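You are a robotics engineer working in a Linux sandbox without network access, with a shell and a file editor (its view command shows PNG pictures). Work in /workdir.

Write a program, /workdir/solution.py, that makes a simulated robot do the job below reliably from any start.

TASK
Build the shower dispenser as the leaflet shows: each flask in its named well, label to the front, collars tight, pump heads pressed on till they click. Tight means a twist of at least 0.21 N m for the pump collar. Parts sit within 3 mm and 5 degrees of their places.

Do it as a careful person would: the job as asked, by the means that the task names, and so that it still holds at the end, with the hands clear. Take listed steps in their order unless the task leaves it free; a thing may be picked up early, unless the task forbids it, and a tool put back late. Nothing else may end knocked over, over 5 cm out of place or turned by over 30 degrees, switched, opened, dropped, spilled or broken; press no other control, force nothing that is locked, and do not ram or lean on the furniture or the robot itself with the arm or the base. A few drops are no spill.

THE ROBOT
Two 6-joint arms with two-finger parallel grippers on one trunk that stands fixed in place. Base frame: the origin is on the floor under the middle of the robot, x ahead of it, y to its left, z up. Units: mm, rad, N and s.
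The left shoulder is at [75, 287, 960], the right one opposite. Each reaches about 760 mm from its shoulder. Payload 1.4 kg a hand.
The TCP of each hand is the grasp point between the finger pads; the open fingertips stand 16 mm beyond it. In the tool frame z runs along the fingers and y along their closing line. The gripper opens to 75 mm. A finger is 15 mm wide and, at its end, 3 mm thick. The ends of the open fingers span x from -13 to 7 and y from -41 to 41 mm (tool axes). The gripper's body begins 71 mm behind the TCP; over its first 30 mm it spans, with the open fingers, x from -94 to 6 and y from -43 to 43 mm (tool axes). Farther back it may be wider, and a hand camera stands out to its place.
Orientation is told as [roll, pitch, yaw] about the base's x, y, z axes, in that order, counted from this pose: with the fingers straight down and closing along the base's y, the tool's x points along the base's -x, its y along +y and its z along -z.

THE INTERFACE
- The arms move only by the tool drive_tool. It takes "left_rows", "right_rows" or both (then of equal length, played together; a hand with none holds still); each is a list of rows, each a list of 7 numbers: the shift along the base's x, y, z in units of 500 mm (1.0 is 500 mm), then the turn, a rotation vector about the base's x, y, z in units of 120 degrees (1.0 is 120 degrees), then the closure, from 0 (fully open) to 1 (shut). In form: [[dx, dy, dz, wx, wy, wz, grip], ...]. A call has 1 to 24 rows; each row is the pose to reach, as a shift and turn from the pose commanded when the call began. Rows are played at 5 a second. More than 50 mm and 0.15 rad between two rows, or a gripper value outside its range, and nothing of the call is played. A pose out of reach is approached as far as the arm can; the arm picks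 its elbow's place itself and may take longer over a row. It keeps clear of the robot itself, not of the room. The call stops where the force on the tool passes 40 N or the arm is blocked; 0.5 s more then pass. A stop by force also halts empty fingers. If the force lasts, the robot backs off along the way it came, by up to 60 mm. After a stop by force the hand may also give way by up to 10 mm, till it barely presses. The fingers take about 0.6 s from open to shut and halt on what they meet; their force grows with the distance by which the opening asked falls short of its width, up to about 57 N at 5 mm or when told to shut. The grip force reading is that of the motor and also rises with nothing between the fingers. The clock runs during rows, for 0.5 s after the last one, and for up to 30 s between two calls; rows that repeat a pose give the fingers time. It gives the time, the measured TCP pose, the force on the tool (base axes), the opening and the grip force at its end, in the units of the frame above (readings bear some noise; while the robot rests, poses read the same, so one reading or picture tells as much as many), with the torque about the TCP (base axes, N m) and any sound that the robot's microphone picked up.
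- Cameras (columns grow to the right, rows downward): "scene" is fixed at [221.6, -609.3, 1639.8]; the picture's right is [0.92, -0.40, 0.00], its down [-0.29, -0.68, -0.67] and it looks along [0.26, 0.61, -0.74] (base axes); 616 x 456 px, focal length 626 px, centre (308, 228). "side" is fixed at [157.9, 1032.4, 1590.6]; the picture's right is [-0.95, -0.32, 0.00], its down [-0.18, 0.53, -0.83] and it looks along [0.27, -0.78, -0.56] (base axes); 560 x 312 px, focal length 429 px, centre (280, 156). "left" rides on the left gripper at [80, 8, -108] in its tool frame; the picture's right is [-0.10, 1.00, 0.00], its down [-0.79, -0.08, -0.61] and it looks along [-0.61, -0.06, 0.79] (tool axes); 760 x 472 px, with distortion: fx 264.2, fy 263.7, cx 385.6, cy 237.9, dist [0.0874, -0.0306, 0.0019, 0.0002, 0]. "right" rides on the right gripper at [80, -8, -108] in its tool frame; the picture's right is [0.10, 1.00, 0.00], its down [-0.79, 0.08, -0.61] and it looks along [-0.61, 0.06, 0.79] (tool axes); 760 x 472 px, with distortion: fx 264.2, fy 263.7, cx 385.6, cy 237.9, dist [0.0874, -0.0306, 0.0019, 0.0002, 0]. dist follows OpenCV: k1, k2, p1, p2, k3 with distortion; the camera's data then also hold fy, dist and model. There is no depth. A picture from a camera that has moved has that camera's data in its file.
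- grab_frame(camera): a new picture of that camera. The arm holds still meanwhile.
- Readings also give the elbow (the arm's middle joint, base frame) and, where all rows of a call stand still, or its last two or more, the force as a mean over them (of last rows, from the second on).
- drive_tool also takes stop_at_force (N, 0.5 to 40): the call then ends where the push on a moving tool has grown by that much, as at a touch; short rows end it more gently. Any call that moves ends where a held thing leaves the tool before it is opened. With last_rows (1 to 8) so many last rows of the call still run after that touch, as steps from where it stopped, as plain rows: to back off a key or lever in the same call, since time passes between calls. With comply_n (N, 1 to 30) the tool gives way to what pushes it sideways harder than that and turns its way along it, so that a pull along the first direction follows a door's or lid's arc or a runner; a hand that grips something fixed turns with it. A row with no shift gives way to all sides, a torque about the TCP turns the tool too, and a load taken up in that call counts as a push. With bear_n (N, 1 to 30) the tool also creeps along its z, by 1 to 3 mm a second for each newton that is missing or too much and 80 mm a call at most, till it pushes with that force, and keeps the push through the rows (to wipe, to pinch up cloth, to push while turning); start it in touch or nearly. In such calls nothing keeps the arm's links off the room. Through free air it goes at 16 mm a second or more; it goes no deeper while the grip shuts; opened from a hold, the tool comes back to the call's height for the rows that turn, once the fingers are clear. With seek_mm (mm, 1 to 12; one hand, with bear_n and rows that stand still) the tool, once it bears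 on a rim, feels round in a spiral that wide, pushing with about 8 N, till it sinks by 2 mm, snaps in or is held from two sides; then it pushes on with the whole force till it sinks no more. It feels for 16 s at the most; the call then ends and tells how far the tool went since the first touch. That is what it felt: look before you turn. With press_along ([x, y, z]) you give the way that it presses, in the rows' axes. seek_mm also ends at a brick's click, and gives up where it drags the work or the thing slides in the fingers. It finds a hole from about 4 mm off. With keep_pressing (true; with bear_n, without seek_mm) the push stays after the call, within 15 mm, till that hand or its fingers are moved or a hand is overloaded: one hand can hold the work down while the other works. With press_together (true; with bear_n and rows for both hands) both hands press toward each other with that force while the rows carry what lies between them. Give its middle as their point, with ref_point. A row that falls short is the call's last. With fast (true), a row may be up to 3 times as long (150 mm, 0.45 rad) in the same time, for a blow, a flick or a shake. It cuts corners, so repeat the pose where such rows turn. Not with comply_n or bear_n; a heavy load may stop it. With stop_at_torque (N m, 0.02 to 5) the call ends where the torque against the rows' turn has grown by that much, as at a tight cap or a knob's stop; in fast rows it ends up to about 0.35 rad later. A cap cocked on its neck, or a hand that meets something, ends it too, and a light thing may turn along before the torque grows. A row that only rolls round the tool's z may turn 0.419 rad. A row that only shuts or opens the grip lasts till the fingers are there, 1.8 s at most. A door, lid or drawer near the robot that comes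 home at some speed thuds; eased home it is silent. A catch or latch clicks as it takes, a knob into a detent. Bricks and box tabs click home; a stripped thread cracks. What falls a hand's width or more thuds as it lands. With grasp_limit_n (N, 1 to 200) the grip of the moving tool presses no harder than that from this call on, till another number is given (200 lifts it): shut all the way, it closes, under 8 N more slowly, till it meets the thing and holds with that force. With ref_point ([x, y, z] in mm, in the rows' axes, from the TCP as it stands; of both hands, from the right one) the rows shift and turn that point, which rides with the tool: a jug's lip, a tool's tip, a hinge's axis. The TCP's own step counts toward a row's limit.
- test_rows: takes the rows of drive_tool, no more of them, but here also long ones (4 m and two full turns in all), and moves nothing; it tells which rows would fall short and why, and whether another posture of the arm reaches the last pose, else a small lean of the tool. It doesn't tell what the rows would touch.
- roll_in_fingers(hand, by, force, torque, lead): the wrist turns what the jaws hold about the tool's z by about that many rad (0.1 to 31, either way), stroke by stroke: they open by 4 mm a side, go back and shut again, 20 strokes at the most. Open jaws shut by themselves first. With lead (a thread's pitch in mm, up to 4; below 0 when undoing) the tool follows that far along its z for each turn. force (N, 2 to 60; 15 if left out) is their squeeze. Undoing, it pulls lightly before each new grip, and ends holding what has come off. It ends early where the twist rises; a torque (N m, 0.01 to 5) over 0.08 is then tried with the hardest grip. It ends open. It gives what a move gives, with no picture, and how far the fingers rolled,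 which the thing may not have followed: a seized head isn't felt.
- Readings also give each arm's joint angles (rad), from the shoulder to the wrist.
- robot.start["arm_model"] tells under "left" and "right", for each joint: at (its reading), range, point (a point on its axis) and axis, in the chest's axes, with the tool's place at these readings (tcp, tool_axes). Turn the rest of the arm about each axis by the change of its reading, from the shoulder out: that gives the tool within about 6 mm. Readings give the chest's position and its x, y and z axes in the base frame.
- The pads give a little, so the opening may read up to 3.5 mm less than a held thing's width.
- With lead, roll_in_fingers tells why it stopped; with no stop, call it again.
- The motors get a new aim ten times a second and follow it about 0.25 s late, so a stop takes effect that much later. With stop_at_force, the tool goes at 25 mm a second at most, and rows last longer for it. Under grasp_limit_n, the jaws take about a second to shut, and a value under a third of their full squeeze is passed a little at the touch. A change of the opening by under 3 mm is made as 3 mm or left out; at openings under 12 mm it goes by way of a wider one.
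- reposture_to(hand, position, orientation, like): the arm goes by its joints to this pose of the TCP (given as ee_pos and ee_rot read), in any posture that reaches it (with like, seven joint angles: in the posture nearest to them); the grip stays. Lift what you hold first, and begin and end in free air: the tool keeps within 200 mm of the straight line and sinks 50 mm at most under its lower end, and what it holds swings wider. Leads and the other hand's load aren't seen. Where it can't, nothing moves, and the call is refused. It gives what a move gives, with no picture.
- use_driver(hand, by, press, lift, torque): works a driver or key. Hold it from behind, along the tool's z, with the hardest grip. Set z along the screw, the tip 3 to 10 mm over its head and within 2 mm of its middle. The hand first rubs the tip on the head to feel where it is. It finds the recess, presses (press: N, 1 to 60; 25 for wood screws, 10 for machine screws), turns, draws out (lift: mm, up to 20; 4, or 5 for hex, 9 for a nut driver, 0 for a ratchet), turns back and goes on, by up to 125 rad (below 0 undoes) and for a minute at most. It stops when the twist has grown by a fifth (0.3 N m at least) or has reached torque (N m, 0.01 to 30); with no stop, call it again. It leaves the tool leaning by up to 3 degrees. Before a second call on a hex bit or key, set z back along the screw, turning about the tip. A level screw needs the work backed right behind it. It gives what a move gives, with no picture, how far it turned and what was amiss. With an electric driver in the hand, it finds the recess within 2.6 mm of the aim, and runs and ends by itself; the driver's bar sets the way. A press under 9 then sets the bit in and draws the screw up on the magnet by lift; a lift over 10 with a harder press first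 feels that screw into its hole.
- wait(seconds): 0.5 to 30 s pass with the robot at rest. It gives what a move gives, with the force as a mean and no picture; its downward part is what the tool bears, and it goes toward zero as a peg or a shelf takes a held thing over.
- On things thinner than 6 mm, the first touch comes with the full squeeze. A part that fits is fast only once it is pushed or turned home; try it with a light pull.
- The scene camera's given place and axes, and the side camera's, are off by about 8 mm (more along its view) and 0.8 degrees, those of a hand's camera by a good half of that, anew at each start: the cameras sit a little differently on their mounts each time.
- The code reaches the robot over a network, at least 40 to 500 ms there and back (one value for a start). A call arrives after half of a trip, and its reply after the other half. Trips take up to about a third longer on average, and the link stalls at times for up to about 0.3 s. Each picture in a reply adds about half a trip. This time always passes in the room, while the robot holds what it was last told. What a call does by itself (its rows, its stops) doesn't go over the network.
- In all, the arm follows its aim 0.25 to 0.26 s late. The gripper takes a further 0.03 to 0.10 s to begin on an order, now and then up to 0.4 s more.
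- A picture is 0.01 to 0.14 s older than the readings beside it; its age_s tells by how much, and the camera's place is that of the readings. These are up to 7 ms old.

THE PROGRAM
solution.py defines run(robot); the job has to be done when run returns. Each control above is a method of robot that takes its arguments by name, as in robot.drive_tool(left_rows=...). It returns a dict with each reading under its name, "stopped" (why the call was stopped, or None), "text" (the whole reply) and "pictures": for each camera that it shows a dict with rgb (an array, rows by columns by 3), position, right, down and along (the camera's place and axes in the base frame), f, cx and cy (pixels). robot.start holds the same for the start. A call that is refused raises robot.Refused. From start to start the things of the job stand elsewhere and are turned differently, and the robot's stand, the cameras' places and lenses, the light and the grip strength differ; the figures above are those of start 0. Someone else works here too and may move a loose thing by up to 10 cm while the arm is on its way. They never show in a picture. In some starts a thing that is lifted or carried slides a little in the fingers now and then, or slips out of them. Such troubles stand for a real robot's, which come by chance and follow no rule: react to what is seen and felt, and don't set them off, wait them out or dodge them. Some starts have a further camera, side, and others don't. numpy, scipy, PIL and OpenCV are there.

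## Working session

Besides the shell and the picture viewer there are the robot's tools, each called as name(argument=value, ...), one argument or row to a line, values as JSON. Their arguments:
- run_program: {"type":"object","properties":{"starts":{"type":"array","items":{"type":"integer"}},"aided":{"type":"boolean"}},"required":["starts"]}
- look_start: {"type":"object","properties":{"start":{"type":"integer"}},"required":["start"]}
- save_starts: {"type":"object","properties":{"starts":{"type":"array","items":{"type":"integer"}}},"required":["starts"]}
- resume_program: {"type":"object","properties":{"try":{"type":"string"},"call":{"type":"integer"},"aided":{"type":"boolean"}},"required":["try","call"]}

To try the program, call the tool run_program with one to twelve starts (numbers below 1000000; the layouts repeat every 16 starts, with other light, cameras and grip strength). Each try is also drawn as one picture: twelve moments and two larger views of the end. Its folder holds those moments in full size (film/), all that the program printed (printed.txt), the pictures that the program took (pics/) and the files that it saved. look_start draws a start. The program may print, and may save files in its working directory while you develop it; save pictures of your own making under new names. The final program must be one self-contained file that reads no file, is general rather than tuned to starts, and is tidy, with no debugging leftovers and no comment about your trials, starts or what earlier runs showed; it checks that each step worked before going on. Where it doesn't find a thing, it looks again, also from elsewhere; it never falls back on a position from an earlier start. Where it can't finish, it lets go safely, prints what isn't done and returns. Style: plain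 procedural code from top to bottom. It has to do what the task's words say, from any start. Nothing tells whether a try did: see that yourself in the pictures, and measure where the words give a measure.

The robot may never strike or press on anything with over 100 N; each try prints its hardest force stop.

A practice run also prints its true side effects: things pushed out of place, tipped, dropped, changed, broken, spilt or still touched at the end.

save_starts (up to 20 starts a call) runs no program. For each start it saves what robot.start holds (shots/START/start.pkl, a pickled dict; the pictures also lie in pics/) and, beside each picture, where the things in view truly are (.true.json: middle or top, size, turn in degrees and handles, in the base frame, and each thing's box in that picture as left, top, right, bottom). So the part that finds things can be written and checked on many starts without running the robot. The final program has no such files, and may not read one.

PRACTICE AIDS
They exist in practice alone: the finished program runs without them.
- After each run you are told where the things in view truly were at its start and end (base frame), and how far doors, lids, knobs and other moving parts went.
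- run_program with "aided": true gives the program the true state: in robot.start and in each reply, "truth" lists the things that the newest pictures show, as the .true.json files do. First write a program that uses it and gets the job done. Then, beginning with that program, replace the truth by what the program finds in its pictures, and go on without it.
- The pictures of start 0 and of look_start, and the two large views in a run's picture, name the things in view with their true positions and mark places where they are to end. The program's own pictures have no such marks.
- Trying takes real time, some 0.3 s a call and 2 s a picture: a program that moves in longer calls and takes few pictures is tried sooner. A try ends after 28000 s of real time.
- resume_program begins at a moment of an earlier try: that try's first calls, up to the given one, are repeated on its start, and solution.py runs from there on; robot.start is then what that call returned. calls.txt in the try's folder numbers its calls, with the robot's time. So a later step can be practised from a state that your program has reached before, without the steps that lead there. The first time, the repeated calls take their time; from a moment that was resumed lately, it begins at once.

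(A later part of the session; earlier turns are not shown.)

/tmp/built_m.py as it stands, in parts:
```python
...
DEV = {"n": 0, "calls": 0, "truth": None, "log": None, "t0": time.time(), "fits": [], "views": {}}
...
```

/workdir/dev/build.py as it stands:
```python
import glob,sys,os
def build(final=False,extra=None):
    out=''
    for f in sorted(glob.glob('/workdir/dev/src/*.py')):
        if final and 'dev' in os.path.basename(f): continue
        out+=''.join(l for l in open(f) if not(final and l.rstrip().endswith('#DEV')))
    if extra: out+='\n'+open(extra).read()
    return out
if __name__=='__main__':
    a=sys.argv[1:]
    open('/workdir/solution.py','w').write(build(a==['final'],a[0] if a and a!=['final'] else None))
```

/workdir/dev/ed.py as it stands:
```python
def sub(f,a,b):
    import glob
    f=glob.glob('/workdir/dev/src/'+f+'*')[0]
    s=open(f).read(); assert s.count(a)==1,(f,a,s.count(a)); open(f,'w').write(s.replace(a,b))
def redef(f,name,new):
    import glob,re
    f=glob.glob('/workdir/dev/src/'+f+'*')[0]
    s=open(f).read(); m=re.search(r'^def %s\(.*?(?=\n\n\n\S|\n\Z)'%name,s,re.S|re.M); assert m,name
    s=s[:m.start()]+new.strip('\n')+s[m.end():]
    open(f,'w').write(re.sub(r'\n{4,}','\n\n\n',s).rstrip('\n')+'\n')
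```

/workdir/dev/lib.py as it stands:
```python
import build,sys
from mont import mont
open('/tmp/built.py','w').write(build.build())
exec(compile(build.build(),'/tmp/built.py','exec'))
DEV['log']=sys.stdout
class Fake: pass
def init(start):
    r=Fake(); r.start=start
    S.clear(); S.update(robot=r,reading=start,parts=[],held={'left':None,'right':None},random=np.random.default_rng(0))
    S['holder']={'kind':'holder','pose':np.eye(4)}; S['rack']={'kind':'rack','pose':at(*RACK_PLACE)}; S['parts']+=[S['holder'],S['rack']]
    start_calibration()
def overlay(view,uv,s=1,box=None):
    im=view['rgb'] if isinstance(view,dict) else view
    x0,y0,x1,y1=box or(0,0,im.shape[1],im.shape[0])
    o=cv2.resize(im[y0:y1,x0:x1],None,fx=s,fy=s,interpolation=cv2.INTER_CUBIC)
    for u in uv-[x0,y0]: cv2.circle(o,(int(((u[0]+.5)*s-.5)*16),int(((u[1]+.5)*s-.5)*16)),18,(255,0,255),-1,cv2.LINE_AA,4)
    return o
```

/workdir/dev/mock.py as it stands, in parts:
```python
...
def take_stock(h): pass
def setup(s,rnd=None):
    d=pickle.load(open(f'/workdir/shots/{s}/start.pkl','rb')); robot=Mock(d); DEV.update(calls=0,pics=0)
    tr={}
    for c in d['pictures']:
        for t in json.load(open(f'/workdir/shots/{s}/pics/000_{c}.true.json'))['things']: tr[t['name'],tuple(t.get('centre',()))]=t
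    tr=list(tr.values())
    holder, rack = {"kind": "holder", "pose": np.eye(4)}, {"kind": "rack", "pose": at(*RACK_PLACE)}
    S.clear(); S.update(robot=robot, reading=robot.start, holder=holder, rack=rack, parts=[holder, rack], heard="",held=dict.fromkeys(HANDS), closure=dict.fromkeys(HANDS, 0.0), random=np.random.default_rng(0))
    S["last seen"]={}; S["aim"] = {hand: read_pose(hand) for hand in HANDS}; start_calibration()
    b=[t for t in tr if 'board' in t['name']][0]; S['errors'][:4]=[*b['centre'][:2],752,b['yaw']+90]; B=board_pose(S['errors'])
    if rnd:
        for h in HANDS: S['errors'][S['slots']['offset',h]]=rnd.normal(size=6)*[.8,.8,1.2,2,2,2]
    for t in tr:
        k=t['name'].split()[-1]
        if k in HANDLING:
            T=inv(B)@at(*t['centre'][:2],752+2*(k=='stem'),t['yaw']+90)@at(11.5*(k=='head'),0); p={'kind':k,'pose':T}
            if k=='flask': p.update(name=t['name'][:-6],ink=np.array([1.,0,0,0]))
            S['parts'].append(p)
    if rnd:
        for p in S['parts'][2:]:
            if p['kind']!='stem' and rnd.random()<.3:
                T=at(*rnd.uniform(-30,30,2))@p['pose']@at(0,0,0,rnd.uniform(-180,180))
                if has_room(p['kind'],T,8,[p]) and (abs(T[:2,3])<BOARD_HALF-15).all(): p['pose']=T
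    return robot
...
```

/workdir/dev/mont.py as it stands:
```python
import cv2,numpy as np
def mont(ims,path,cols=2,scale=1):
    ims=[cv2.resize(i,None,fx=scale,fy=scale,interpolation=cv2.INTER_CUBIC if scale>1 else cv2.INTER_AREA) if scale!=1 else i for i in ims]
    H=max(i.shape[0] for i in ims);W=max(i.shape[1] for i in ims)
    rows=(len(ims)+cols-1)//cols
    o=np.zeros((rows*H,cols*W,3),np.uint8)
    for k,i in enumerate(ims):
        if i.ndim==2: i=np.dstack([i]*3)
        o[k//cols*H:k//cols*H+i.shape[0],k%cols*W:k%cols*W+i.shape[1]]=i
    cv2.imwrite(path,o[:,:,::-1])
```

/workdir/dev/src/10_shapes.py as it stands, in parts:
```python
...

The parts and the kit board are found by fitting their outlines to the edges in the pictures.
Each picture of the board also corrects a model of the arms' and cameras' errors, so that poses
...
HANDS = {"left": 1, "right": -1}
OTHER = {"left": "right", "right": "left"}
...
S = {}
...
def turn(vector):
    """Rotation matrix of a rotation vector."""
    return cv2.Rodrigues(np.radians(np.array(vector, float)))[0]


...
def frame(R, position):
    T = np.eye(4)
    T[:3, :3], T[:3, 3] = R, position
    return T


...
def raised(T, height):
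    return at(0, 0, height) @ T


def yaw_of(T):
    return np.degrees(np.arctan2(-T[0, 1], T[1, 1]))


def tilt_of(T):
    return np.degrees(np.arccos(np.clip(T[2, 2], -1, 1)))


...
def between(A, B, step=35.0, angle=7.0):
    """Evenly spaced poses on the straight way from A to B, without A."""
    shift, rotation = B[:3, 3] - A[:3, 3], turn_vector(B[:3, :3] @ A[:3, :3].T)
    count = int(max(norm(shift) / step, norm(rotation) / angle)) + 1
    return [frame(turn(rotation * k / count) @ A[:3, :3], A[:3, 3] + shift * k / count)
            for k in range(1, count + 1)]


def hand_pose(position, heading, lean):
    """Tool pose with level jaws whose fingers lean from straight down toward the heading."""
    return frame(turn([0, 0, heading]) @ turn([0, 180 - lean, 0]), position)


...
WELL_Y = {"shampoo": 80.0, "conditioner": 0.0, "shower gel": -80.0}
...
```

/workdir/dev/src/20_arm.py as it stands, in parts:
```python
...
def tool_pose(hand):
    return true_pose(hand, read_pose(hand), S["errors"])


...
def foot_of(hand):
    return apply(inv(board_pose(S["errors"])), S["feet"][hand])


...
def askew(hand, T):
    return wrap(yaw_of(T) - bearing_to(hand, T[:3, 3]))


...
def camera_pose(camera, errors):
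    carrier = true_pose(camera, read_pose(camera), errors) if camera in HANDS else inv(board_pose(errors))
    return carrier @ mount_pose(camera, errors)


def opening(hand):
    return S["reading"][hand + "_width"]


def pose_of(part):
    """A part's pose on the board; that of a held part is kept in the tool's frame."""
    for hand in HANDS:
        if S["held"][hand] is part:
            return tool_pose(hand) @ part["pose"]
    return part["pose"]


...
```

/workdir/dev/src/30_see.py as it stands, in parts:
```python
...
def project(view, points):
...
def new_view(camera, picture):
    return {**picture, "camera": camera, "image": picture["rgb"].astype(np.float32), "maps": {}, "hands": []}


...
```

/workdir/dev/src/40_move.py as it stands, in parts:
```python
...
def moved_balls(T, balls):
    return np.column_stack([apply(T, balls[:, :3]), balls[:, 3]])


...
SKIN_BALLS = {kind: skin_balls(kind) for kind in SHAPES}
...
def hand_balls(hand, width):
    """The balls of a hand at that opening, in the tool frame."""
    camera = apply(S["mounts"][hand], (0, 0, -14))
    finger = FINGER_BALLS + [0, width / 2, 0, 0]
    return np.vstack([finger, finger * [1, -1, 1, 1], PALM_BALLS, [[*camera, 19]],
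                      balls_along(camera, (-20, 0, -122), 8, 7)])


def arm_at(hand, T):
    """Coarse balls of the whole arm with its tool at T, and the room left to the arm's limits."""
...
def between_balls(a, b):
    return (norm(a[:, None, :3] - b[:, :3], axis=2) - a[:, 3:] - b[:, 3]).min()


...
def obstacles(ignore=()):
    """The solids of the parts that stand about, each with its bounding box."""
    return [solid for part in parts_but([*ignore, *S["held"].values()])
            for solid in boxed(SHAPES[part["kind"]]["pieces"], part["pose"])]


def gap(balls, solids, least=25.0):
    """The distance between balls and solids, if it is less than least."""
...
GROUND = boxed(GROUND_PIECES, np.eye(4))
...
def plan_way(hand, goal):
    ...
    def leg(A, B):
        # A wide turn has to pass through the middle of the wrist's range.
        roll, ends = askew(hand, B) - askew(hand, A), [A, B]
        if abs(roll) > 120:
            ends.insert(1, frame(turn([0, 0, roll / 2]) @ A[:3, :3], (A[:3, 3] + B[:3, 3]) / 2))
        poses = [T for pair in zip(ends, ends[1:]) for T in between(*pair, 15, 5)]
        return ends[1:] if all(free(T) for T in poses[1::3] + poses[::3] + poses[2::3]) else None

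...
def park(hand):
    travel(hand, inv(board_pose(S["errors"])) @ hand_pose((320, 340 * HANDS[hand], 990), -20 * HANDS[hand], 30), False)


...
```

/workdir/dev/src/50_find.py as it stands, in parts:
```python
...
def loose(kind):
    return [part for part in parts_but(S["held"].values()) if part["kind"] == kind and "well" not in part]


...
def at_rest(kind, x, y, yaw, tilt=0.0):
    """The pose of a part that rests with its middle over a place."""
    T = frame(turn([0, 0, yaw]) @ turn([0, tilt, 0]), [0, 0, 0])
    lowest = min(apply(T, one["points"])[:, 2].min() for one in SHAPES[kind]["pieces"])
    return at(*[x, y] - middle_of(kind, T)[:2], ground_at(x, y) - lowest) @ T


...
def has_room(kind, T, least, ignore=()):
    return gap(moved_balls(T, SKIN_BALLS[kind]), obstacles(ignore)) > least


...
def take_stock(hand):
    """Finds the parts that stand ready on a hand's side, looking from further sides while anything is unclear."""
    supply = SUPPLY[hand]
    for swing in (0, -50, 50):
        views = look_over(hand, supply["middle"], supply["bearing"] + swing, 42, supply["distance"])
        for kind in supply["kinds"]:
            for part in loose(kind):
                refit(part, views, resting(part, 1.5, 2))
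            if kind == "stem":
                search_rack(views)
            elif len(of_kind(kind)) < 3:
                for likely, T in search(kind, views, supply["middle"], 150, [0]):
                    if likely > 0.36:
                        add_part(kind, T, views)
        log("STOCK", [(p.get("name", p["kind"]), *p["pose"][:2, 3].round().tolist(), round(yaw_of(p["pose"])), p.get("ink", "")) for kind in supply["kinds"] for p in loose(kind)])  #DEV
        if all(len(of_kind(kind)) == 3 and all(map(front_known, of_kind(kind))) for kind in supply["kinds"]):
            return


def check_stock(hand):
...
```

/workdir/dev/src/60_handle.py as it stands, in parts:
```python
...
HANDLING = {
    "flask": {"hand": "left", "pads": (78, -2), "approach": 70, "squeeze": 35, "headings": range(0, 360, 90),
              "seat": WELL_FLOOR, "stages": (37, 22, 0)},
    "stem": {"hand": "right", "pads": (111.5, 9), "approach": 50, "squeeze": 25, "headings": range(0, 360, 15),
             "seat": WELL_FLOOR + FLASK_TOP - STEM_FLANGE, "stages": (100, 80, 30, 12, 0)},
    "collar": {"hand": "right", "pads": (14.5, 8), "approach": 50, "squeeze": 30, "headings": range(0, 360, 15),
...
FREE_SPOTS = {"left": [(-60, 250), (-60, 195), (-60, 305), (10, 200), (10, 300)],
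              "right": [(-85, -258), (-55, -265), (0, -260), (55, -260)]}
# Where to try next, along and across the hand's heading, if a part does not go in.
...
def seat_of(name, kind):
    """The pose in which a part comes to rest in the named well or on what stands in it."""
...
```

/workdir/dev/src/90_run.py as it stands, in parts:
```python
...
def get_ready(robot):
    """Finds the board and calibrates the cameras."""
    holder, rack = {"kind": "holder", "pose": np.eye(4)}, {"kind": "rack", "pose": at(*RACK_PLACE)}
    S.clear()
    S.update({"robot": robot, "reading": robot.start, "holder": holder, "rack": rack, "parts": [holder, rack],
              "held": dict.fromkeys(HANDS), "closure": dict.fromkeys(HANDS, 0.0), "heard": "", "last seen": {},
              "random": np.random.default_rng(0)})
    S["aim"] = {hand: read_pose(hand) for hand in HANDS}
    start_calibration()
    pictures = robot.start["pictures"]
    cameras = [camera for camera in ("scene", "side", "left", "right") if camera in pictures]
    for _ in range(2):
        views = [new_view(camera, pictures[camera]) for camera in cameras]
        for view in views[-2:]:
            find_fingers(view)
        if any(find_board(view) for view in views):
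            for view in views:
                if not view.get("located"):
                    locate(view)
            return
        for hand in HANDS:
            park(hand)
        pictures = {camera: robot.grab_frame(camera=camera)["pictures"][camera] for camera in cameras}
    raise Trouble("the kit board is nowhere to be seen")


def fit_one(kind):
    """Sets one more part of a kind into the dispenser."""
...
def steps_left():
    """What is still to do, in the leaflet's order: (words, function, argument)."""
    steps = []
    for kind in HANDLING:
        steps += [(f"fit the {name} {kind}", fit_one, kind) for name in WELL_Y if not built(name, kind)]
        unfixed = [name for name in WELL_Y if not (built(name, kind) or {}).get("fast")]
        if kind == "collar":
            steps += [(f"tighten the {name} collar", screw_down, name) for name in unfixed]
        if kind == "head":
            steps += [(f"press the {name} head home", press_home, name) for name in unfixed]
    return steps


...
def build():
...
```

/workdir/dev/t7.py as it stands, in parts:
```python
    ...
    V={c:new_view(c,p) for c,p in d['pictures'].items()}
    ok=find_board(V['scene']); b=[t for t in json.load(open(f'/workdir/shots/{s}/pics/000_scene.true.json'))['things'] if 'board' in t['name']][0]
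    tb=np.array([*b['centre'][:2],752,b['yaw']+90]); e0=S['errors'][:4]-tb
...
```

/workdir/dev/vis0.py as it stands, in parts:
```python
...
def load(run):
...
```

```bash
cd /workdir/dev && python - <<'E'
from ed import *
sub('90','"heard": "", "last seen": {},\n              "random": np.random.default_rng(0)})','"heard": "", "last seen": {},\n              "bound for": None, "unseen sides": list(HANDS), "random": np.random.default_rng(0)})')
sub('90','''    steps = []
    for kind in HANDLING:''','''    steps = [(f"find the parts on the {hand}", take_stock, hand) for hand in S["unseen sides"]]
    for kind in HANDLING:''')
sub('90','''        for hand in HANDS:
            take_stock(hand)
        build()''','''        build()''')
sub('50','''for kind in supply["kinds"]):
            return
''','''for kind in supply["kinds"]):
            break
    S["unseen sides"].remove(hand)
''')
E
sed -i 's/S\["last seen"\]={};/S.update({"last seen":{},"bound for":None,"unseen sides":[]});/' mock.py
ls ../shots | tr '\n' ' '
cat > t_ready.py <<'E'
from lib import *
import json
DEV['log']=open('/tmp/ready.log','w')
for s in sys.argv[1:]:
    d=pickle.load(open(f'/workdir/shots/{s}/start.pkl','rb')); r=Fake(); r.start=d; t0=time.time()
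    loc=[]; L=locate
    def locate(v,L=L): v=L(v); loc.append((v['camera'],int(v['located']))); return v
    try: get_ready(r)
    except Exception as e: print('EXC',repr(e))
    locate=L
    b=[t for t in json.load(open(f'/workdir/shots/{s}/pics/000_scene.true.json'))['things'] if 'board' in t['name']][0]
    print(s,np.r_[b['centre'][:2],b['yaw']+90].round(1),(S['errors'][:4]-[*b['centre'][:2],752,b['yaw']+90]).round(1),loc,round(time.time()-t0))
E
python t_ready.py $(ls ../shots | sort -n)
```

```text
0 1 10 11 12 13 14 15 2 3 4 5 6 7 8 9 0 [551.  64.   0.] [-2.8  5.2 -1.3  0. ] [] 3
1 [563.  68.  -2.] [ 6.5  2.7 -0.1  0.3] [] 3
2 [550.  86.  -5.] [8.5 4.5 0.7 0.1] [] 3
3 [524.  95.   4.] [ 0.4 -1.6 -0.6  0. ] [] 2
4 [547.  78.   2.] [ 9.4 -3.   0.4 -0.7] [] 3
5 [564.  62.  -6.] [12.9 -1.6  0.  -0.7] [] 3
6 [559. -53.  -3.] [ 8.   0.8 -0.1  0. ] [] 3
7 [552. -49.  -4.] [-1.5  3.8 -0.7  0.4] [] 3
8 [537.  22.   2.] [ 0.7 -6.  -0.7 -1.5] [] 3
9 [548.  27.   0.] [10.  -3.4 -0.1 -0.9] [] 3
10 [545.  56.   2.] [ 2.6 -0.1  0.1 -0.3] [] 3
11 [554.  71.  -6.] [ 2.4  0.3 -0.5  0.6] [] 3
12 [544.  57.   3.] [ 7.6 -2.8 -0.7 -0.2] [] 2
13 [540. -11.  -6.] [-0.1 -0.7 -0.7  0.4] [] 3
14 [556.  29.  -7.] [ 2.   3.5 -0.2  0.4] [] 3
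15 [525.  93.   5.] [ 0.9  2.  -0.7  0.2] [] 3
```

save_starts(
  starts=[1000,1001,1002,1003,1004,1005,1006,1007,1008,1009,1010,1011,1012,1013,1014,1015,1016,1017,1018,1019],
)

```text
shots/1000: start.pkl, pics/000_scene.true.json, pics/000_right.true.json, pics/000_left.true.json, pics/000_side.true.json
shots/1001: start.pkl, pics/000_scene.true.json, pics/000_right.true.json, pics/000_left.true.json, pics/000_side.true.json
shots/1002: start.pkl, pics/000_scene.true.json, pics/000_right.true.json, pics/000_left.true.json, pics/000_side.true.json
shots/1003: start.pkl, pics/000_scene.true.json, pics/000_right.true.json, pics/000_left.true.json, pics/000_side.true.json
shots/1004: start.pkl, pics/000_scene.true.json, pics/000_right.true.json, pics/000_left.true.json, pics/000_side.true.json
shots/1005: start.pkl, pics/000_scene.true.json, pics/000_right.true.json, pics/000_left.true.json, pics/000_side.true.json
shots/1006: start.pkl, pics/000_scene.true.json, pics/000_right.true.json, pics/000_left.true.json, pics/000_side.true.json
shots/1007: start.pkl, pics/000_scene.true.json, pics/000_right.true.json, pics/000_left.true.json, pics/000_side.true.json
shots/1008: start.pkl, pics/000_scene.true.json, pics/000_right.true.json, pics/000_left.true.json, pics/000_side.true.json
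shots/1009: start.pkl, pics/000_scene.true.json, pics/000_right.true.json, pics/000_left.true.json, pics/000_side.true.json
shots/1010: start.pkl, pics/000_scene.true.json, pics/000_right.true.json, pics/000_left.true.json, pics/000_side.true.json
shots/1011: start.pkl, pics/000_scene.true.json, pics/000_right.true.json, pics/000_left.true.json, pics/000_side.true.json
shots/1012: start.pkl, pics/000_scene.true.json, pics/000_right.true.json, pics/000_left.true.json, pics/000_side.true.json
shots/1013: start.pkl, pics/000_scene.true.json, pics/000_right.true.json, pics/000_left.true.json, pics/000_side.true.json
shots/1014: start.pkl, pics/000_scene.true.json, pics/000_right.true.json, pics/000_left.true.json, pics/000_side.true.json
shots/1015: start.pkl, pics/000_scene.true.json, pics/000_right.true.json, pics/000_left.true.json, pics/000_side.true.json
shots/1016: start.pkl, pics/000_scene.true.json, pics/000_right.true.json, pics/000_left.true.json, pics/000_side.true.json
shots/1017: start.pkl, pics/000_scene.true.json, pics/000_right.true.json, pics/000_left.true.json, pics/000_side.true.json
shots/1018: start.pkl, pics/000_scene.true.json, pics/000_right.true.json, pics/000_left.true.json, pics/000_side.true.json
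shots/1019: start.pkl, pics/000_scene.true.json, pics/000_right.true.json, pics/000_left.true.json, pics/000_side.true.json
```

```bash
cd /workdir/dev && cat > t_ready.py <<'E'
import lib
from lib import *
import json
DEV['log']=open('/tmp/ready.log','w')
L=locate; loc=[]
def locate2(v): v=L(v); loc.append(v['camera'][:2]+str(int(v['located']))); return v
lib.locate=locate2
for s in sys.argv[1:]:
    d=pickle.load(open(f'/workdir/shots/{s}/start.pkl','rb')); r=Fake(); r.start=d; t0=time.time(); loc.clear()
    try: get_ready(r)
    except Exception as e: print('EXC',repr(e))
    b=[t for t in json.load(open(f'/workdir/shots/{s}/pics/000_scene.true.json'))['things'] if 'board' in t['name']][0]
    print(s,(S['errors'][:4]-[*b['centre'][:2],752,b['yaw']+90]).round(1),*loc,[int(np.median(p['rgb'])) for p in d['pictures'].values()])
E
python t_ready.py $(seq 1000 1019)
```

```text
1000 [ 0.1 -4.4 -0.8 -1.1] sc1 si1 le1 ri1 [130, 133, 106, 142]
1001 [ 9.7 -2.7  0.1 -0.8] sc1 si1 le1 ri1 [166, 127, 136, 135]
1002 [2.5 0.  0.2 0.1] sc1 si1 le1 ri1 [105, 129, 105, 128]
1003 [ 3.7  4.  -0.6  0.7] sc1 si1 le1 ri1 [129, 115, 117, 131]
1004 [ 6.3 -2.2 -0.3  0.1] sc1 si1 le1 ri1 [138, 125, 118, 138]
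1005 [-2.1 -0.9 -0.2  0.3] sc1 si1 le1 ri1 [138, 121, 95, 126]
1006 [ 1.3  1.9 -0.6  0.6] sc1 si1 le1 ri1 [156, 148, 115, 175]
1007 [ 2.   1.5 -0.4  0.1] sc1 si1 le1 ri1 [134, 123, 106, 154]
1008 [-5.4  6.3 -1.8  0.2] sc1 si1 le1 ri1 [129, 138, 132, 127]
1009 [ 5.5  2.8 -0.   0.5] sc1 si1 le1 ri1 [134, 99, 97, 114]
1010 [6.7 0.8 0.2 0. ] sc1 si1 le1 ri1 [140, 119, 110, 149]
1011 [ 5.6 -2.5 -0.4 -0.2] sc1 si1 le1 ri1 [108, 138, 111, 126]
1012 [ 9.1 -2.3  0.4 -0.7] sc1 si1 le1 ri1 [124, 110, 98, 111]
1013 [13.1 -4.4  0.2 -0.8] sc1 si1 le1 ri1 [112, 123, 91, 128]
1014 [ 8.1 -0.5  0.1  0.1] sc1 si1 le1 ri1 [136, 117, 117, 130]
1015 [-1.5  3.2 -0.8  0.7] sc1 si1 le1 ri1 [145, 124, 98, 153]
1016 [ 1.  -4.3 -1.1 -0.9] sc1 si1 le1 ri1 [129, 108, 118, 119]
1017 [ 5.8 -3.2 -0.2 -0.7] sc1 si1 le1 ri1 [127, 132, 117, 190]
1018 [ 2.2 -1.3 -0.5  0.3] sc1 si1 le1 ri1 [114, 115, 120, 134]
1019 [ 4.7  3.1 -0.5  0.4] sc1 si1 le1 ri1 [109, 113, 92, 102]
```

```bash
cd /workdir/dev && cat > t_turn.py <<'E'
import mock
from mock import *
# scenario: everything before `kind` built, two of kind built, last one lies at a place in some rest pose
def scenario(s,kind,x,y,yaw,tilt,nb=2):
    DEV['log']=open('/tmp/turn.txt','w'); robot=setup(s); t=time.time()
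    for k in HANDLING:
        own=HANDLING[k]['hand']; names=sorted(WELL_Y,key=lambda n:HANDS[own]*WELL_Y[n])
        for n in (names if k!=kind else names[:nb]):
            p=[p for p in loose(k) if p.get('name',n)==n][0]
            p.update(pose=raised(seat_of(n,k),-9*(k=='collar' and kind=='head')),well=n,fast=k!=kind)
        if k==kind: break
    p=loose(kind)[0]; p['pose']=at_rest(kind,x,y,yaw,tilt)
    if not has_room(kind,p['pose'],0,[p]): return None
    for h in HANDS: park(h)
    try: fit_one(kind); res='ok'
    except Trouble as e: res='FAIL '+str(e)
    L=open('/tmp/turn.txt').read()
    return res,L.count('TURN'),round(time.time()-t)
if __name__=='__main__':
    rnd=np.random.default_rng(int(sys.argv[4])); kind=sys.argv[1]; tilt=float(sys.argv[2]); n=0
    while n<int(sys.argv[3]):
        s=rnd.integers(16); x=rnd.uniform(-150,110); y=rnd.uniform(-350,150)*(-1 if kind=='flask' else 1); yaw=rnd.uniform(-180,180)
        r=scenario(s,kind,x,y,yaw,tilt)
        if r: n+=1; print(kind,tilt,s,round(x),round(y),round(yaw),*r,flush=True)
E
(timeout 550 python t_turn.py collar 180 8 1; timeout 200 python t_turn.py collar 0 8 1) > /tmp/a.txt 2>&1 & timeout 560 python t_turn.py collar 90 10 2 > /tmp/b.txt 2>&1; cat /tmp/a.txt /tmp/b.txt
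```

```text
collar 180.0 7 97 -278 162 FAIL no collar can be gripped so that it goes in 0 6
collar 180.0 1 -32 -283 -35 FAIL no free way for the left hand 1 14
collar 180.0 0 -24 140 166 FAIL no free way for the left hand 0 11
collar 180.0 4 38 -79 -80 FAIL no collar can be gripped so that it goes in 0 1
collar 90.0 0 -111 -134 61 FAIL no collar can be gripped so that it goes in 0 1
collar 90.0 15 15 134 66 ok 0 1
collar 90.0 6 -48 -256 -55 ok 1 6
collar 90.0 9 82 38 -65 ok 1 7
collar 90.0 8 90 -115 70 ok 2 11
collar 90.0 11 -123 -249 138 FAIL no collar can be gripped so that it goes in 0 1
collar 90.0 1 27 75 52 FAIL no collar can be gripped so that it goes in 0 1
collar 90.0 13 -14 -242 -144 ok 1 6
collar 90.0 8 33 -122 143 FAIL no collar can be gripped so that it goes in 0 1
collar 90.0 12 49 -146 -109 FAIL no collar can be gripped so that it goes in 0 1
```

```bash
cd /workdir/dev && sleep 60; cat /tmp/a.txt; cat > /tmp/x.py <<'E'
import sys; sys.path.insert(0,'/workdir/dev')
from t_turn import *
for a in [(1,'collar',-32,-283,-35,180),(0,'collar',-24,140,166,180)]:
    print(scenario(*a)); print(open('/tmp/turn.txt').read())
E
python /tmp/x.py
```

```text
collar 180.0 7 97 -278 162 FAIL no collar can be gripped so that it goes in 0 6
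collar 180.0 1 -32 -283 -35 FAIL no free way for the left hand 1 14
collar 180.0 0 -24 140 166 FAIL no free way for the left hand 0 11
collar 180.0 4 38 -79 -80 FAIL no collar can be gripped so that it goes in 0 1
collar 180.0 11 102 -92 -138 FAIL no free way for the right hand 3 20
collar 180.0 12 -140 -86 -15 ok 2 10
collar 180.0 14 -134 -29 127 ok 2 10
collar 180.0 8 28 44 -111 FAIL no collar can be gripped so that it goes in 0 1
collar 0.0 7 97 -278 162 ok 0 1
collar 0.0 1 -32 -283 -35 ok 0 1
collar 0.0 0 -24 140 166 ok 0 1
collar 0.0 4 38 -79 -80 FAIL no collar can be gripped so that it goes in 0 1
collar 0.0 11 102 -92 -138 ok 0 1
collar 0.0 12 -140 -86 -15 ok 0 1
collar 0.0 14 -134 -29 127 ok 0 1
collar 0.0 8 28 44 -111 FAIL no collar can be gripped so that it goes in 0 2
('FAIL no free way for the left hand', 1, 13)
[2|0s] grip right shower gel collar -inf
[2|0s] grip left shower gel collar -inf
[2|10s] TURN left collar 1 -35.0 180.0 to [-60.   261.    16.42] -90.0 90.0
[2|10s] TAKE collar left -35 55
[17|10s] grip right shower gel collar -inf
[17|11s] grip left shower gel collar 29.24
[17|11s] TAKE collar left -90 20

('FAIL no free way for the left hand', 1, 10)
[2|13s] grip right shower gel collar -inf
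[2|13s] grip left shower gel collar -inf
[2|19s] TURN left collar 1 166.0 180.0 to [-65.5  314.53  16.42] -60.0 90.0
[2|19s] TAKE collar left 91 35
```

```bash
cd /workdir/dev && cat > /tmp/x.py <<'E'
import sys; sys.path.insert(0,'/workdir/dev')
from t_turn import *
P=mock.plan_way
def pw(hand,goal):
    r=P(hand,goal)
    if r is None:
        st=tool_pose(hand); balls=hand_balls(hand,opening(hand)); part=S['held'][hand]
        if part: balls=np.vstack([balls, moved_balls(part["pose"], SKIN_BALLS[part["kind"]])])
        o=arm_at(OTHER[hand],tool_pose(OTHER[hand]))[0]
        for T in st,goal: print(hand,T[:3,3].round(),round(yaw_of(T)),round(180-tilt_of(T)),'askew',round(askew(hand,T)),'gap',round(gap(moved_balls(T,balls),obstacles()+GROUND),1),round(between_balls(arm_at(hand,T)[0],o)),'room',round(arm_at(hand,T)[1]))
    return r
mock.plan_way=pw
for a in [(1,'collar',-32,-283,-35,180),(0,'collar',-24,140,166,180),(11,'collar',102,-92,-138,180)]:
    print(scenario(*a))
E
python /tmp/x.py
```

```text
left [-61. 288.  60.] 90 34 askew 80 gap 19.9 515 room 18
left [-60. 227.  71.] -90 20 askew -92 gap 7.4 445 room 62
left [-61. 288.  60.] 90 34 askew 80 gap 19.9 515 room 18
left [-60. 227.  71.] -90 20 askew -92 gap 7.4 445 room 62
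('FAIL no free way for the left hand', 1, 13)
left [-24. 148.  68.] 91 35 askew 102 gap 10.0 499 room 60
left [-64. 311.  74.] -60 55 askew -70 gap 25.0 516 room 68
left [-24. 148.  68.] 91 35 askew 102 gap 10.0 499 room 60
left [-64. 311.  74.] -60 55 askew -70 gap 25.0 516 room 68
('FAIL no free way for the left hand', 1, 10)
right [  -1. -298.   60.] -90 34 askew -105 gap 19.9 509 room 78
right [  -0. -283.   72.] 90 25 askew 73 gap 25.0 466 room 63
right [  -1. -298.   60.] -90 34 askew -105 gap 19.9 509 room 78
right [  -0. -283.   72.] 90 25 askew 73 gap 25.0 466 room 63
('FAIL no free way for the right hand', 3, 19)
```

```bash
cd /workdir/dev && cat > /tmp/x.py <<'E'
import sys; sys.path.insert(0,'/workdir/dev')
from t_turn import *
setup(1)
for z in 60,130,205:
  for ln in 10,20,34,55:
    print(z,ln,[round(arm_at('left',hand_pose((-60,260,z),h,ln))[1]) for h in range(-90,91,15)])
print(foot_of('left'))
E
python /tmp/x.py
```

```text
60 10 [69, 69, 69, 68, 68, 68, 68, 68, 68, 68, 68, 69, 69]
60 20 [64, 74, 85, 94, 101, 106, 109, 108, 105, 100, 92, 82, 72]
60 34 [44, 78, 104, 129, 148, 161, 167, 166, 158, 144, 123, 99, 72]
60 55 [-11, 68, 71, 95, 133, 141, 130, 132, 145, 123, 88, 69, 48]
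130 10 [49, 49, 49, 48, 48, 48, 48, 48, 48, 48, 48, 49, 49]
130 20 [44, 54, 64, 73, 80, 85, 87, 87, 84, 78, 71, 62, 52]
130 34 [21, 59, 84, 107, 126, 139, 145, 144, 136, 122, 102, 78, 53]
130 55 [-51, 57, 71, 95, 133, 156, 146, 147, 161, 123, 88, 69, 35]
205 10 [-6, 3, 11, 18, 17, 17, 17, 17, 17, 17, 17, 9, 1]
205 20 [-20, 11, 32, 40, 47, 52, 54, 54, 51, 46, 38, 30, 4]
205 34 [-51, 16, 52, 74, 91, 104, 109, 109, 101, 88, 69, 47, 3]
205 55 [-122, 4, 71, 95, 133, 183, 179, 180, 171, 123, 88, 69, -23]
[-510.79  214.3   207.9 ]
```

```bash
cd /workdir/dev && cat > /tmp/x.py <<'E'
import sys; sys.path.insert(0,'/workdir/dev')
from t_turn import *
P=mock.plan_way
def pw(hand,goal):
    r=P(hand,goal)
    if r is None:
        st=tool_pose(hand); balls=hand_balls(hand,opening(hand)); part=S['held'][hand]
        o=arm_at(OTHER[hand],tool_pose(OTHER[hand]))[0]
        A,B=raised(st,70),raised(goal,60); M=frame(turn([0, 0, -86]) @ A[:3, :3], (A[:3, 3] + B[:3, 3]) / 2)
        for T in between(st,A,15,5)+between(A,M,15,15)+between(M,B,15,15)+between(B,goal,15,5): print(hand,T[:3,3].round(),round(yaw_of(T)),round(180-tilt_of(T)),'askew',round(askew(hand,T)),'gap',round(gap(moved_balls(T,balls),obstacles()+GROUND),1),round(between_balls(arm_at(hand,T)[0],o)),'room',round(arm_at(hand,T)[1]))
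        sys.exit()
    return r
mock.plan_way=pw
for a in [(1,'collar',-32,-283,-35,180)]:
    print(scenario(*a))
E
python /tmp/x.py
```

```text
left [-61. 288.  74.] 90 34 askew 80 gap 25.0 515 room 17
left [-61. 288.  88.] 90 34 askew 80 gap 25.0 515 room 12
left [-61. 288. 102.] 90 34 askew 80 gap 25.0 515 room 3
left [-61. 288. 116.] 90 34 askew 80 gap 25.0 515 room -6
left [-61. 288. 130.] 90 34 askew 80 gap 25.0 515 room -17
left [-60. 283. 130.] 75 34 askew 67 gap 25.0 514 room -74
left [-60. 278. 130.] 61 34 askew 53 gap 25.0 513 room -88
left [-60. 273. 130.] 47 34 askew 39 gap 25.0 512 room -98
left [-60. 268. 130.] 32 34 askew 26 gap 25.0 511 room -105
left [-60. 262. 130.] 18 34 askew 12 gap 25.0 510 room -108
left [-60. 257. 131.] 4 34 askew -2 gap 25.0 508 room -110
left [-60. 253. 131.] -10 32 askew -14 gap 25.0 507 room -105
left [-60. 249. 131.] -23 30 askew -27 gap 25.0 505 room -97
left [-60. 244. 131.] -36 28 askew -40 gap 25.0 490 room -88
left [-60. 240. 131.] -50 26 askew -53 gap 25.0 475 room -77
left [-60. 235. 131.] -63 24 askew -66 gap 14.2 462 room -63
left [-60. 231. 131.] -77 22 askew -79 gap 15.9 453 room 7
left [-60. 227. 131.] -90 20 askew -92 gap 18.3 448 room 48
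left [-60. 227. 119.] -90 20 askew -92 gap 12.2 447 room 52
left [-60. 227. 107.] -90 20 askew -92 gap 12.2 446 room 55
left [-60. 227.  95.] -90 20 askew -92 gap 12.2 446 room 58
left [-60. 227.  83.] -90 20 askew -92 gap 11.2 445 room 60
left [-60. 227.  71.] -90 20 askew -92 gap 7.4 445 room 62
```

```bash
cd /workdir/dev && python - <<'E'
from ed import *
sub('40','frame(turn([0, 0, roll / 2]) @ A[:3, :3], (A[:3, 3] + B[:3, 3]) / 2))','hand_pose((A[:3, 3] + B[:3, 3]) / 2, yaw_of(A) + roll / 2, 180 - tilt_of(A)))')
E
sed -i 's/x=rnd.uniform(-150,110); y=rnd.uniform(-350,150)/x=rnd.uniform(-130,110); y=rnd.uniform(-350,-135)/' t_turn.py
(timeout 300 python t_turn.py collar 180 10 1; timeout 200 python t_turn.py collar 90 10 1) > /tmp/a.txt 2>&1 & (timeout 260 python t_turn.py flask 90 4 2; timeout 260 python t_turn.py stem 84.4 6 2 )> /tmp/b.txt 2>&1; wait; cat /tmp/a.txt /tmp/b.txt
```

```text
collar 180.0 8 -55 -259 118 FAIL no collar can be gripped so that it goes in 0 5
collar 180.0 6 -1 -279 104 FAIL no collar can be gripped so that it goes in 0 5
collar 180.0 4 -81 -294 90 ok 1 5
collar 180.0 0 -14 -139 166 FAIL no collar can be gripped so that it goes in 0 1
collar 180.0 4 44 -234 -80 FAIL no collar can be gripped so that it goes in 0 5
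collar 180.0 11 103 -239 -138 ok 2 11
collar 180.0 12 -120 -236 -15 FAIL no collar can be gripped so that it goes in 0 5
collar 180.0 14 -115 -212 127 FAIL no collar can be gripped so that it goes in 0 1
collar 180.0 4 71 -289 -103 FAIL no collar can be gripped so that it goes in 0 4
collar 180.0 14 -14 -158 -28 FAIL no collar can be gripped so that it goes in 0 1
collar 90.0 8 -55 -259 118 ok 1 5
collar 90.0 6 -1 -279 104 ok 1 6
collar 90.0 4 -81 -294 90 ok 0 0
collar 90.0 4 44 -234 -80 FAIL no collar can be gripped so that it goes in 0 1
collar 90.0 11 103 -239 -138 FAIL no collar can be gripped so that it goes in 0 1
collar 90.0 12 -120 -236 -15 FAIL no collar can be gripped so that it goes in 0 1
collar 90.0 14 -115 -212 127 FAIL no collar can be gripped so that it goes in 0 1
collar 90.0 4 71 -289 -103 FAIL no collar can be gripped so that it goes in 0 1
collar 90.0 13 -115 -173 -121 FAIL no collar can be gripped so that it goes in 0 1
collar 90.0 13 -40 -282 69 ok 1 6
flask 90.0 13 -58 175 -147 FAIL no flask can be gripped so that it goes in 0 0
flask 90.0 4 14 193 -112 ok 0 0
flask 90.0 14 -64 209 22 ok 0 5
flask 90.0 0 -94 257 61 ok 0 0
stem 84.4 4 14 -193 -112 ok 0 0
stem 84.4 9 84 -183 -65 FAIL no stem can be gripped so that it goes in 0 1
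stem 84.4 8 92 -249 70 FAIL no stem can be gripped so that it goes in 0 1
stem 84.4 11 -105 -307 138 ok 0 0
stem 84.4 1 -10 -201 -58 ok 0 0
stem 84.4 2 -125 -171 -144 ok 0 1
```

```bash
cd /workdir/dev && cat > /tmp/x.py <<'E'
import sys; sys.path.insert(0,'/workdir/dev')
from lib import *
DEV['log']=open('/tmp/ready.log','w')
ims=[]
for s in 6,7,13,3,1008,1001:
    d=pickle.load(open(f'/workdir/shots/{s}/start.pkl','rb')); r=Fake(); r.start=d; get_ready(r)
    for c in ['scene']:
        v=new_view(c,d['pictures'][c]); v['pose']=camera_pose(c,S['errors']); im=v['rgb'].copy()
        for x in (-100,-50,0,50):
            for y in (-520,-480,-440,-400,400,440,480,520):
                u=project(v,np.array([x,y,-12.])); cv2.circle(im,tuple(u.astype(int).tolist()),3,(255,0,255),-1)
        ims.append(im)
mont(ims,'/workdir/v/a.png',3)
E
python /tmp/x.py
```

```text
(no output)
```

View /workdir/v/a.png

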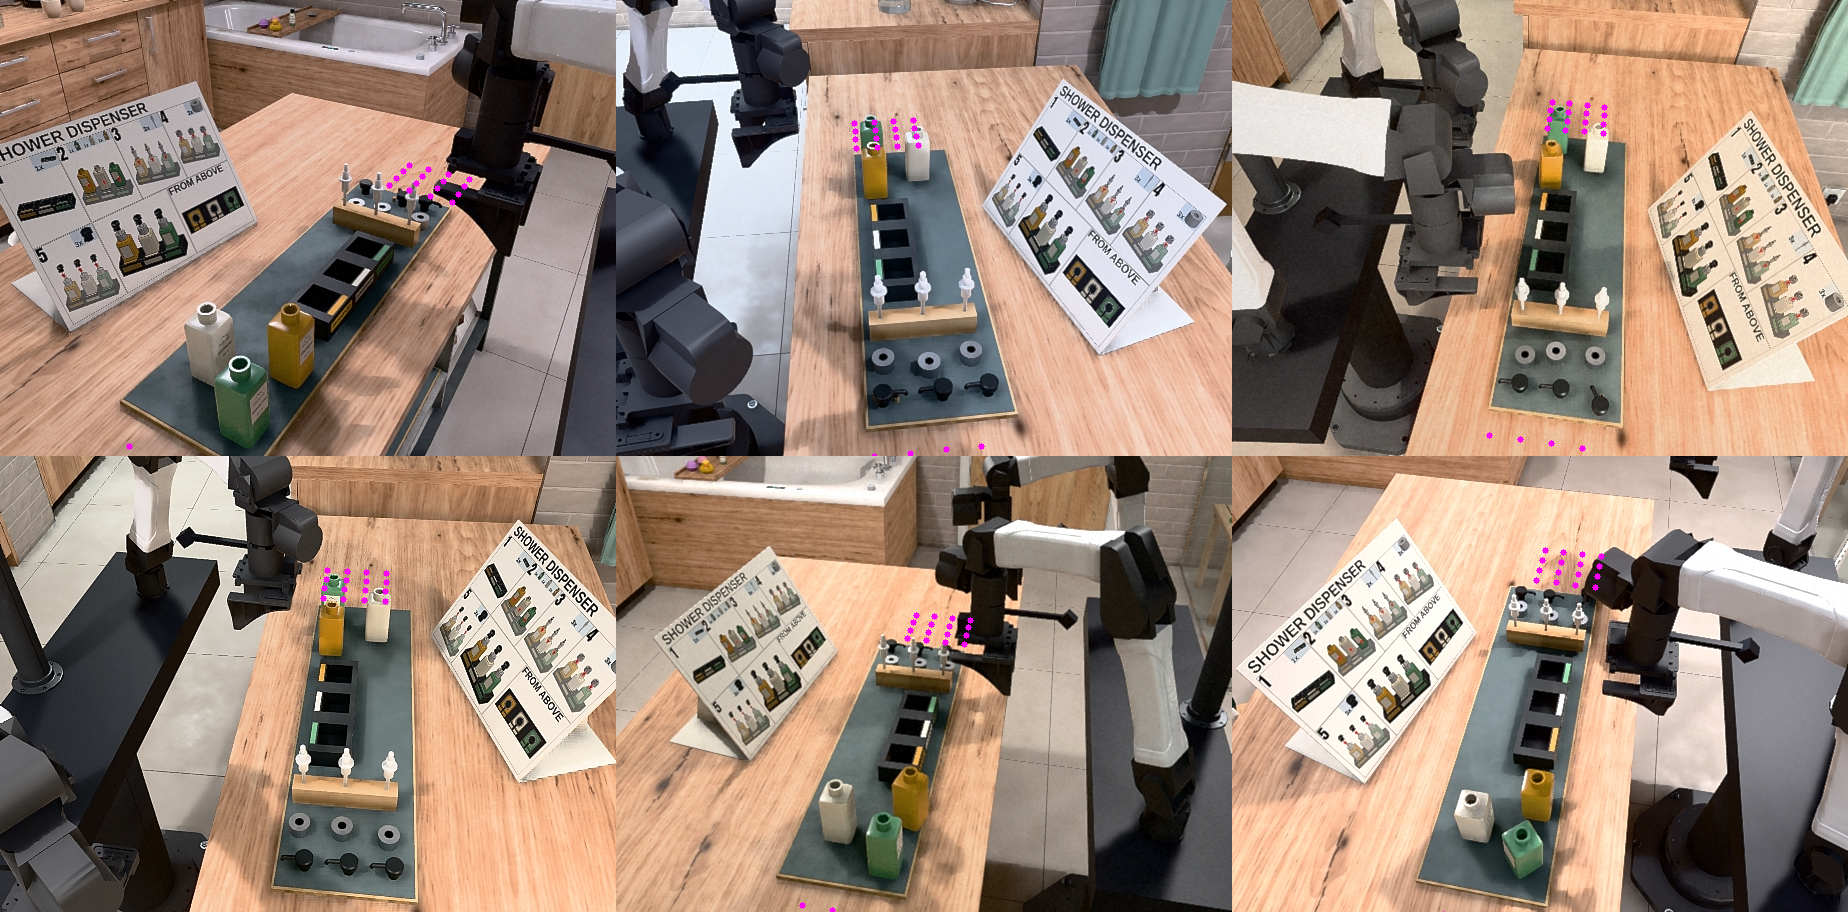

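```bash
cd /workdir/dev && python - <<'E'
from ed import *
sub('60','(0, -260), (55, -260)]}','(0, -260), (55, -260), (-50, -460)]}')
E
(timeout 400 python t_turn.py collar 180 10 1) > /tmp/a.txt 2>&1 & (timeout 400 python mock.py 16 17 18 19 20 21)> /tmp/b.txt 2>&1; wait; cat /tmp/a.txt /tmp/b.txt; ls ../runs/012_start18 ../runs/012_start4 ../runs/012_start5; grep CHECKPOINT ../runs/012_start18/log.txt ../runs/012_start4/log.txt ../runs/012_start5/log.txt| cut -d/ -f3- | cut -c1-90
```

```text
collar 180.0 8 -55 -259 118 ok 1 6
collar 180.0 6 -1 -279 104 ok 1 6
collar 180.0 4 -81 -294 90 ok 1 6
collar 180.0 0 -14 -139 166 FAIL no collar can be gripped so that it goes in 0 1
collar 180.0 4 44 -234 -80 ok 1 6
collar 180.0 11 103 -239 -138 ok 1 6
collar 180.0 12 -120 -236 -15 ok 1 6
collar 180.0 14 -115 -212 127 FAIL no collar can be gripped so that it goes in 0 1
collar 180.0 4 71 -289 -103 ok 1 6
collar 180.0 14 -14 -158 -28 FAIL no collar can be gripped so that it goes in 0 1
16 ok 14 calls 313 pics 86 sim 655 cpu 10 turns 0 troubles 0
17 ok 14 calls 323 pics 89 sim 667 cpu 14 turns 1 troubles 0
18 ok 14 calls 312 pics 86 sim 648 cpu 10 turns 0 troubles 0
19 ok 14 calls 308 pics 85 sim 649 cpu 10 turns 0 troubles 0
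20 ok 14 calls 337 pics 93 sim 698 cpu 21 turns 2 troubles 0
21 ok 14 calls 327 pics 90 sim 671 cpu 15 turns 1 troubles 0
../runs/012_start18:
calls.txt
cp_100.pkl
cp_125.pkl
cp_148.pkl
cp_175.pkl
cp_193.pkl
cp_212.pkl
cp_31.pkl
cp_52.pkl
cp_76.pkl
cp_8.pkl
film
film.png
fits.pkl
log.txt
p
pics
printed.txt
rec.pkl
solution.py

../runs/012_start4:
calls.txt
cp_103.pkl
cp_128.pkl
cp_152.pkl
cp_155.pkl
cp_182.pkl
cp_204.pkl
cp_222.pkl
cp_241.pkl
cp_32.pkl
cp_55.pkl
cp_78.pkl
cp_8.pkl
film
film.png
fits.pkl
log.txt
p
pics
printed.txt
rec.pkl
solution.py

../runs/012_start5:
calls.txt
cp_109.pkl
cp_132.pkl
cp_155.pkl
cp_165.pkl
cp_196.pkl
cp_216.pkl
cp_236.pkl
cp_303.pkl
cp_377.pkl
cp_41.pkl
cp_444.pkl
cp_471.pkl
cp_498.pkl
cp_525.pkl
cp_64.pkl
cp_8.pkl
cp_85.pkl
film
film.png
fits.pkl
log.txt
p
pics
printed.txt
rec.pkl
solution.py
012_start18/log.txt:[8|49s] CHECKPOINT fit the shampoo flask call 8
012_start18/log.txt:[31|111s] CHECKPOINT fit the shampoo flask call 31
012_start18/log.txt:[52|163s] CHECKPOINT fit the shampoo flask call 52
012_start18/log.txt:[76|226s] CHECKPOINT fit the shampoo stem call 76
012_start18/log.txt:[100|303s] CHECKPOINT fit the conditioner stem call 100
012_start18/log.txt:[125|383s] CHECKPOINT fit the shower gel stem call 125
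012_start18/log.txt:[148|449s] CHECKPOINT fit the shampoo collar call 148
012_start18/log.txt:[175|529s] CHECKPOINT fit the shampoo collar call 175
012_start18/log.txt:[193|570s] CHECKPOINT fit the shampoo collar call 193
012_start18/log.txt:[212|617s] CHECKPOINT end call 212
012_start4/log.txt:[8|45s] CHECKPOINT fit the shampoo flask call 8
012_start4/log.txt:[32|114s] CHECKPOINT fit the shampoo flask call 32
012_start4/log.txt:[55|171s] CHECKPOINT fit the shampoo flask call 55
012_start4/log.txt:[78|229s] CHECKPOINT fit the shampoo stem call 78
012_start4/log.txt:[103|308s] CHECKPOINT fit the conditioner stem call 103
012_start4/log.txt:[128|386s] CHECKPOINT fit the shower gel stem call 128
012_start4/log.txt:[152|462s] CHECKPOINT fit the shampoo collar call 152
012_start4/log.txt:[155|471s] CHECKPOINT fit the shampoo collar call 155
012_start4/log.txt:[182|541s] CHECKPOINT fit the conditioner collar call 182
012_start4/log.txt:[204|625s] CHECKPOINT fit the conditioner collar call 204
012_start4/log.txt:[222|669s] CHECKPOINT fit the conditioner collar call 222
012_start4/log.txt:[241|715s] CHECKPOINT end call 241
012_start5/log.txt:[8|43s] CHECKPOINT fit the shampoo flask call 8
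012_start5/log.txt:[41|125s] CHECKPOINT fit the shampoo flask call 41
012_start5/log.txt:[64|183s] CHECKPOINT fit the shampoo flask call 64
012_start5/log.txt:[85|236s] CHECKPOINT fit the shampoo stem call 85
012_start5/log.txt:[109|315s] CHECKPOINT fit the conditioner stem call 109
012_start5/log.txt:[132|394s] CHECKPOINT fit the shower gel stem call 132
012_start5/log.txt:[155|463s] CHECKPOINT fit the shampoo collar call 155
012_start5/log.txt:[165|497s] CHECKPOINT fit the shampoo collar call 165
012_start5/log.txt:[196|581s] CHECKPOINT fit the conditioner collar call 196
012_start5/log.txt:[216|646s] CHECKPOINT fit the shower gel collar call 216
012_start5/log.txt:[236|701s] CHECKPOINT tighten the shampoo collar call 236
012_start5/log.txt:[303|1077s] CHECKPOINT tighten the conditioner collar call 303
012_start5/log.txt:[377|1407s] CHECKPOINT tighten the shower gel collar call 377
012_start5/log.txt:[444|1776s] CHECKPOINT fit the shampoo head call 444
012_start5/log.txt:[471|1891s] CHECKPOINT fit the conditioner head call 471
012_start5/log.txt:[498|2003s] CHECKPOINT fit the shower gel head call 498
012_start5/log.txt:[525|2093s] CHECKPOINT end call 525
```

```bash
cd /workdir/dev && python build.py && python -c "import ast;ast.parse(open('../solution.py').read())"
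```

```text
(no output)
```

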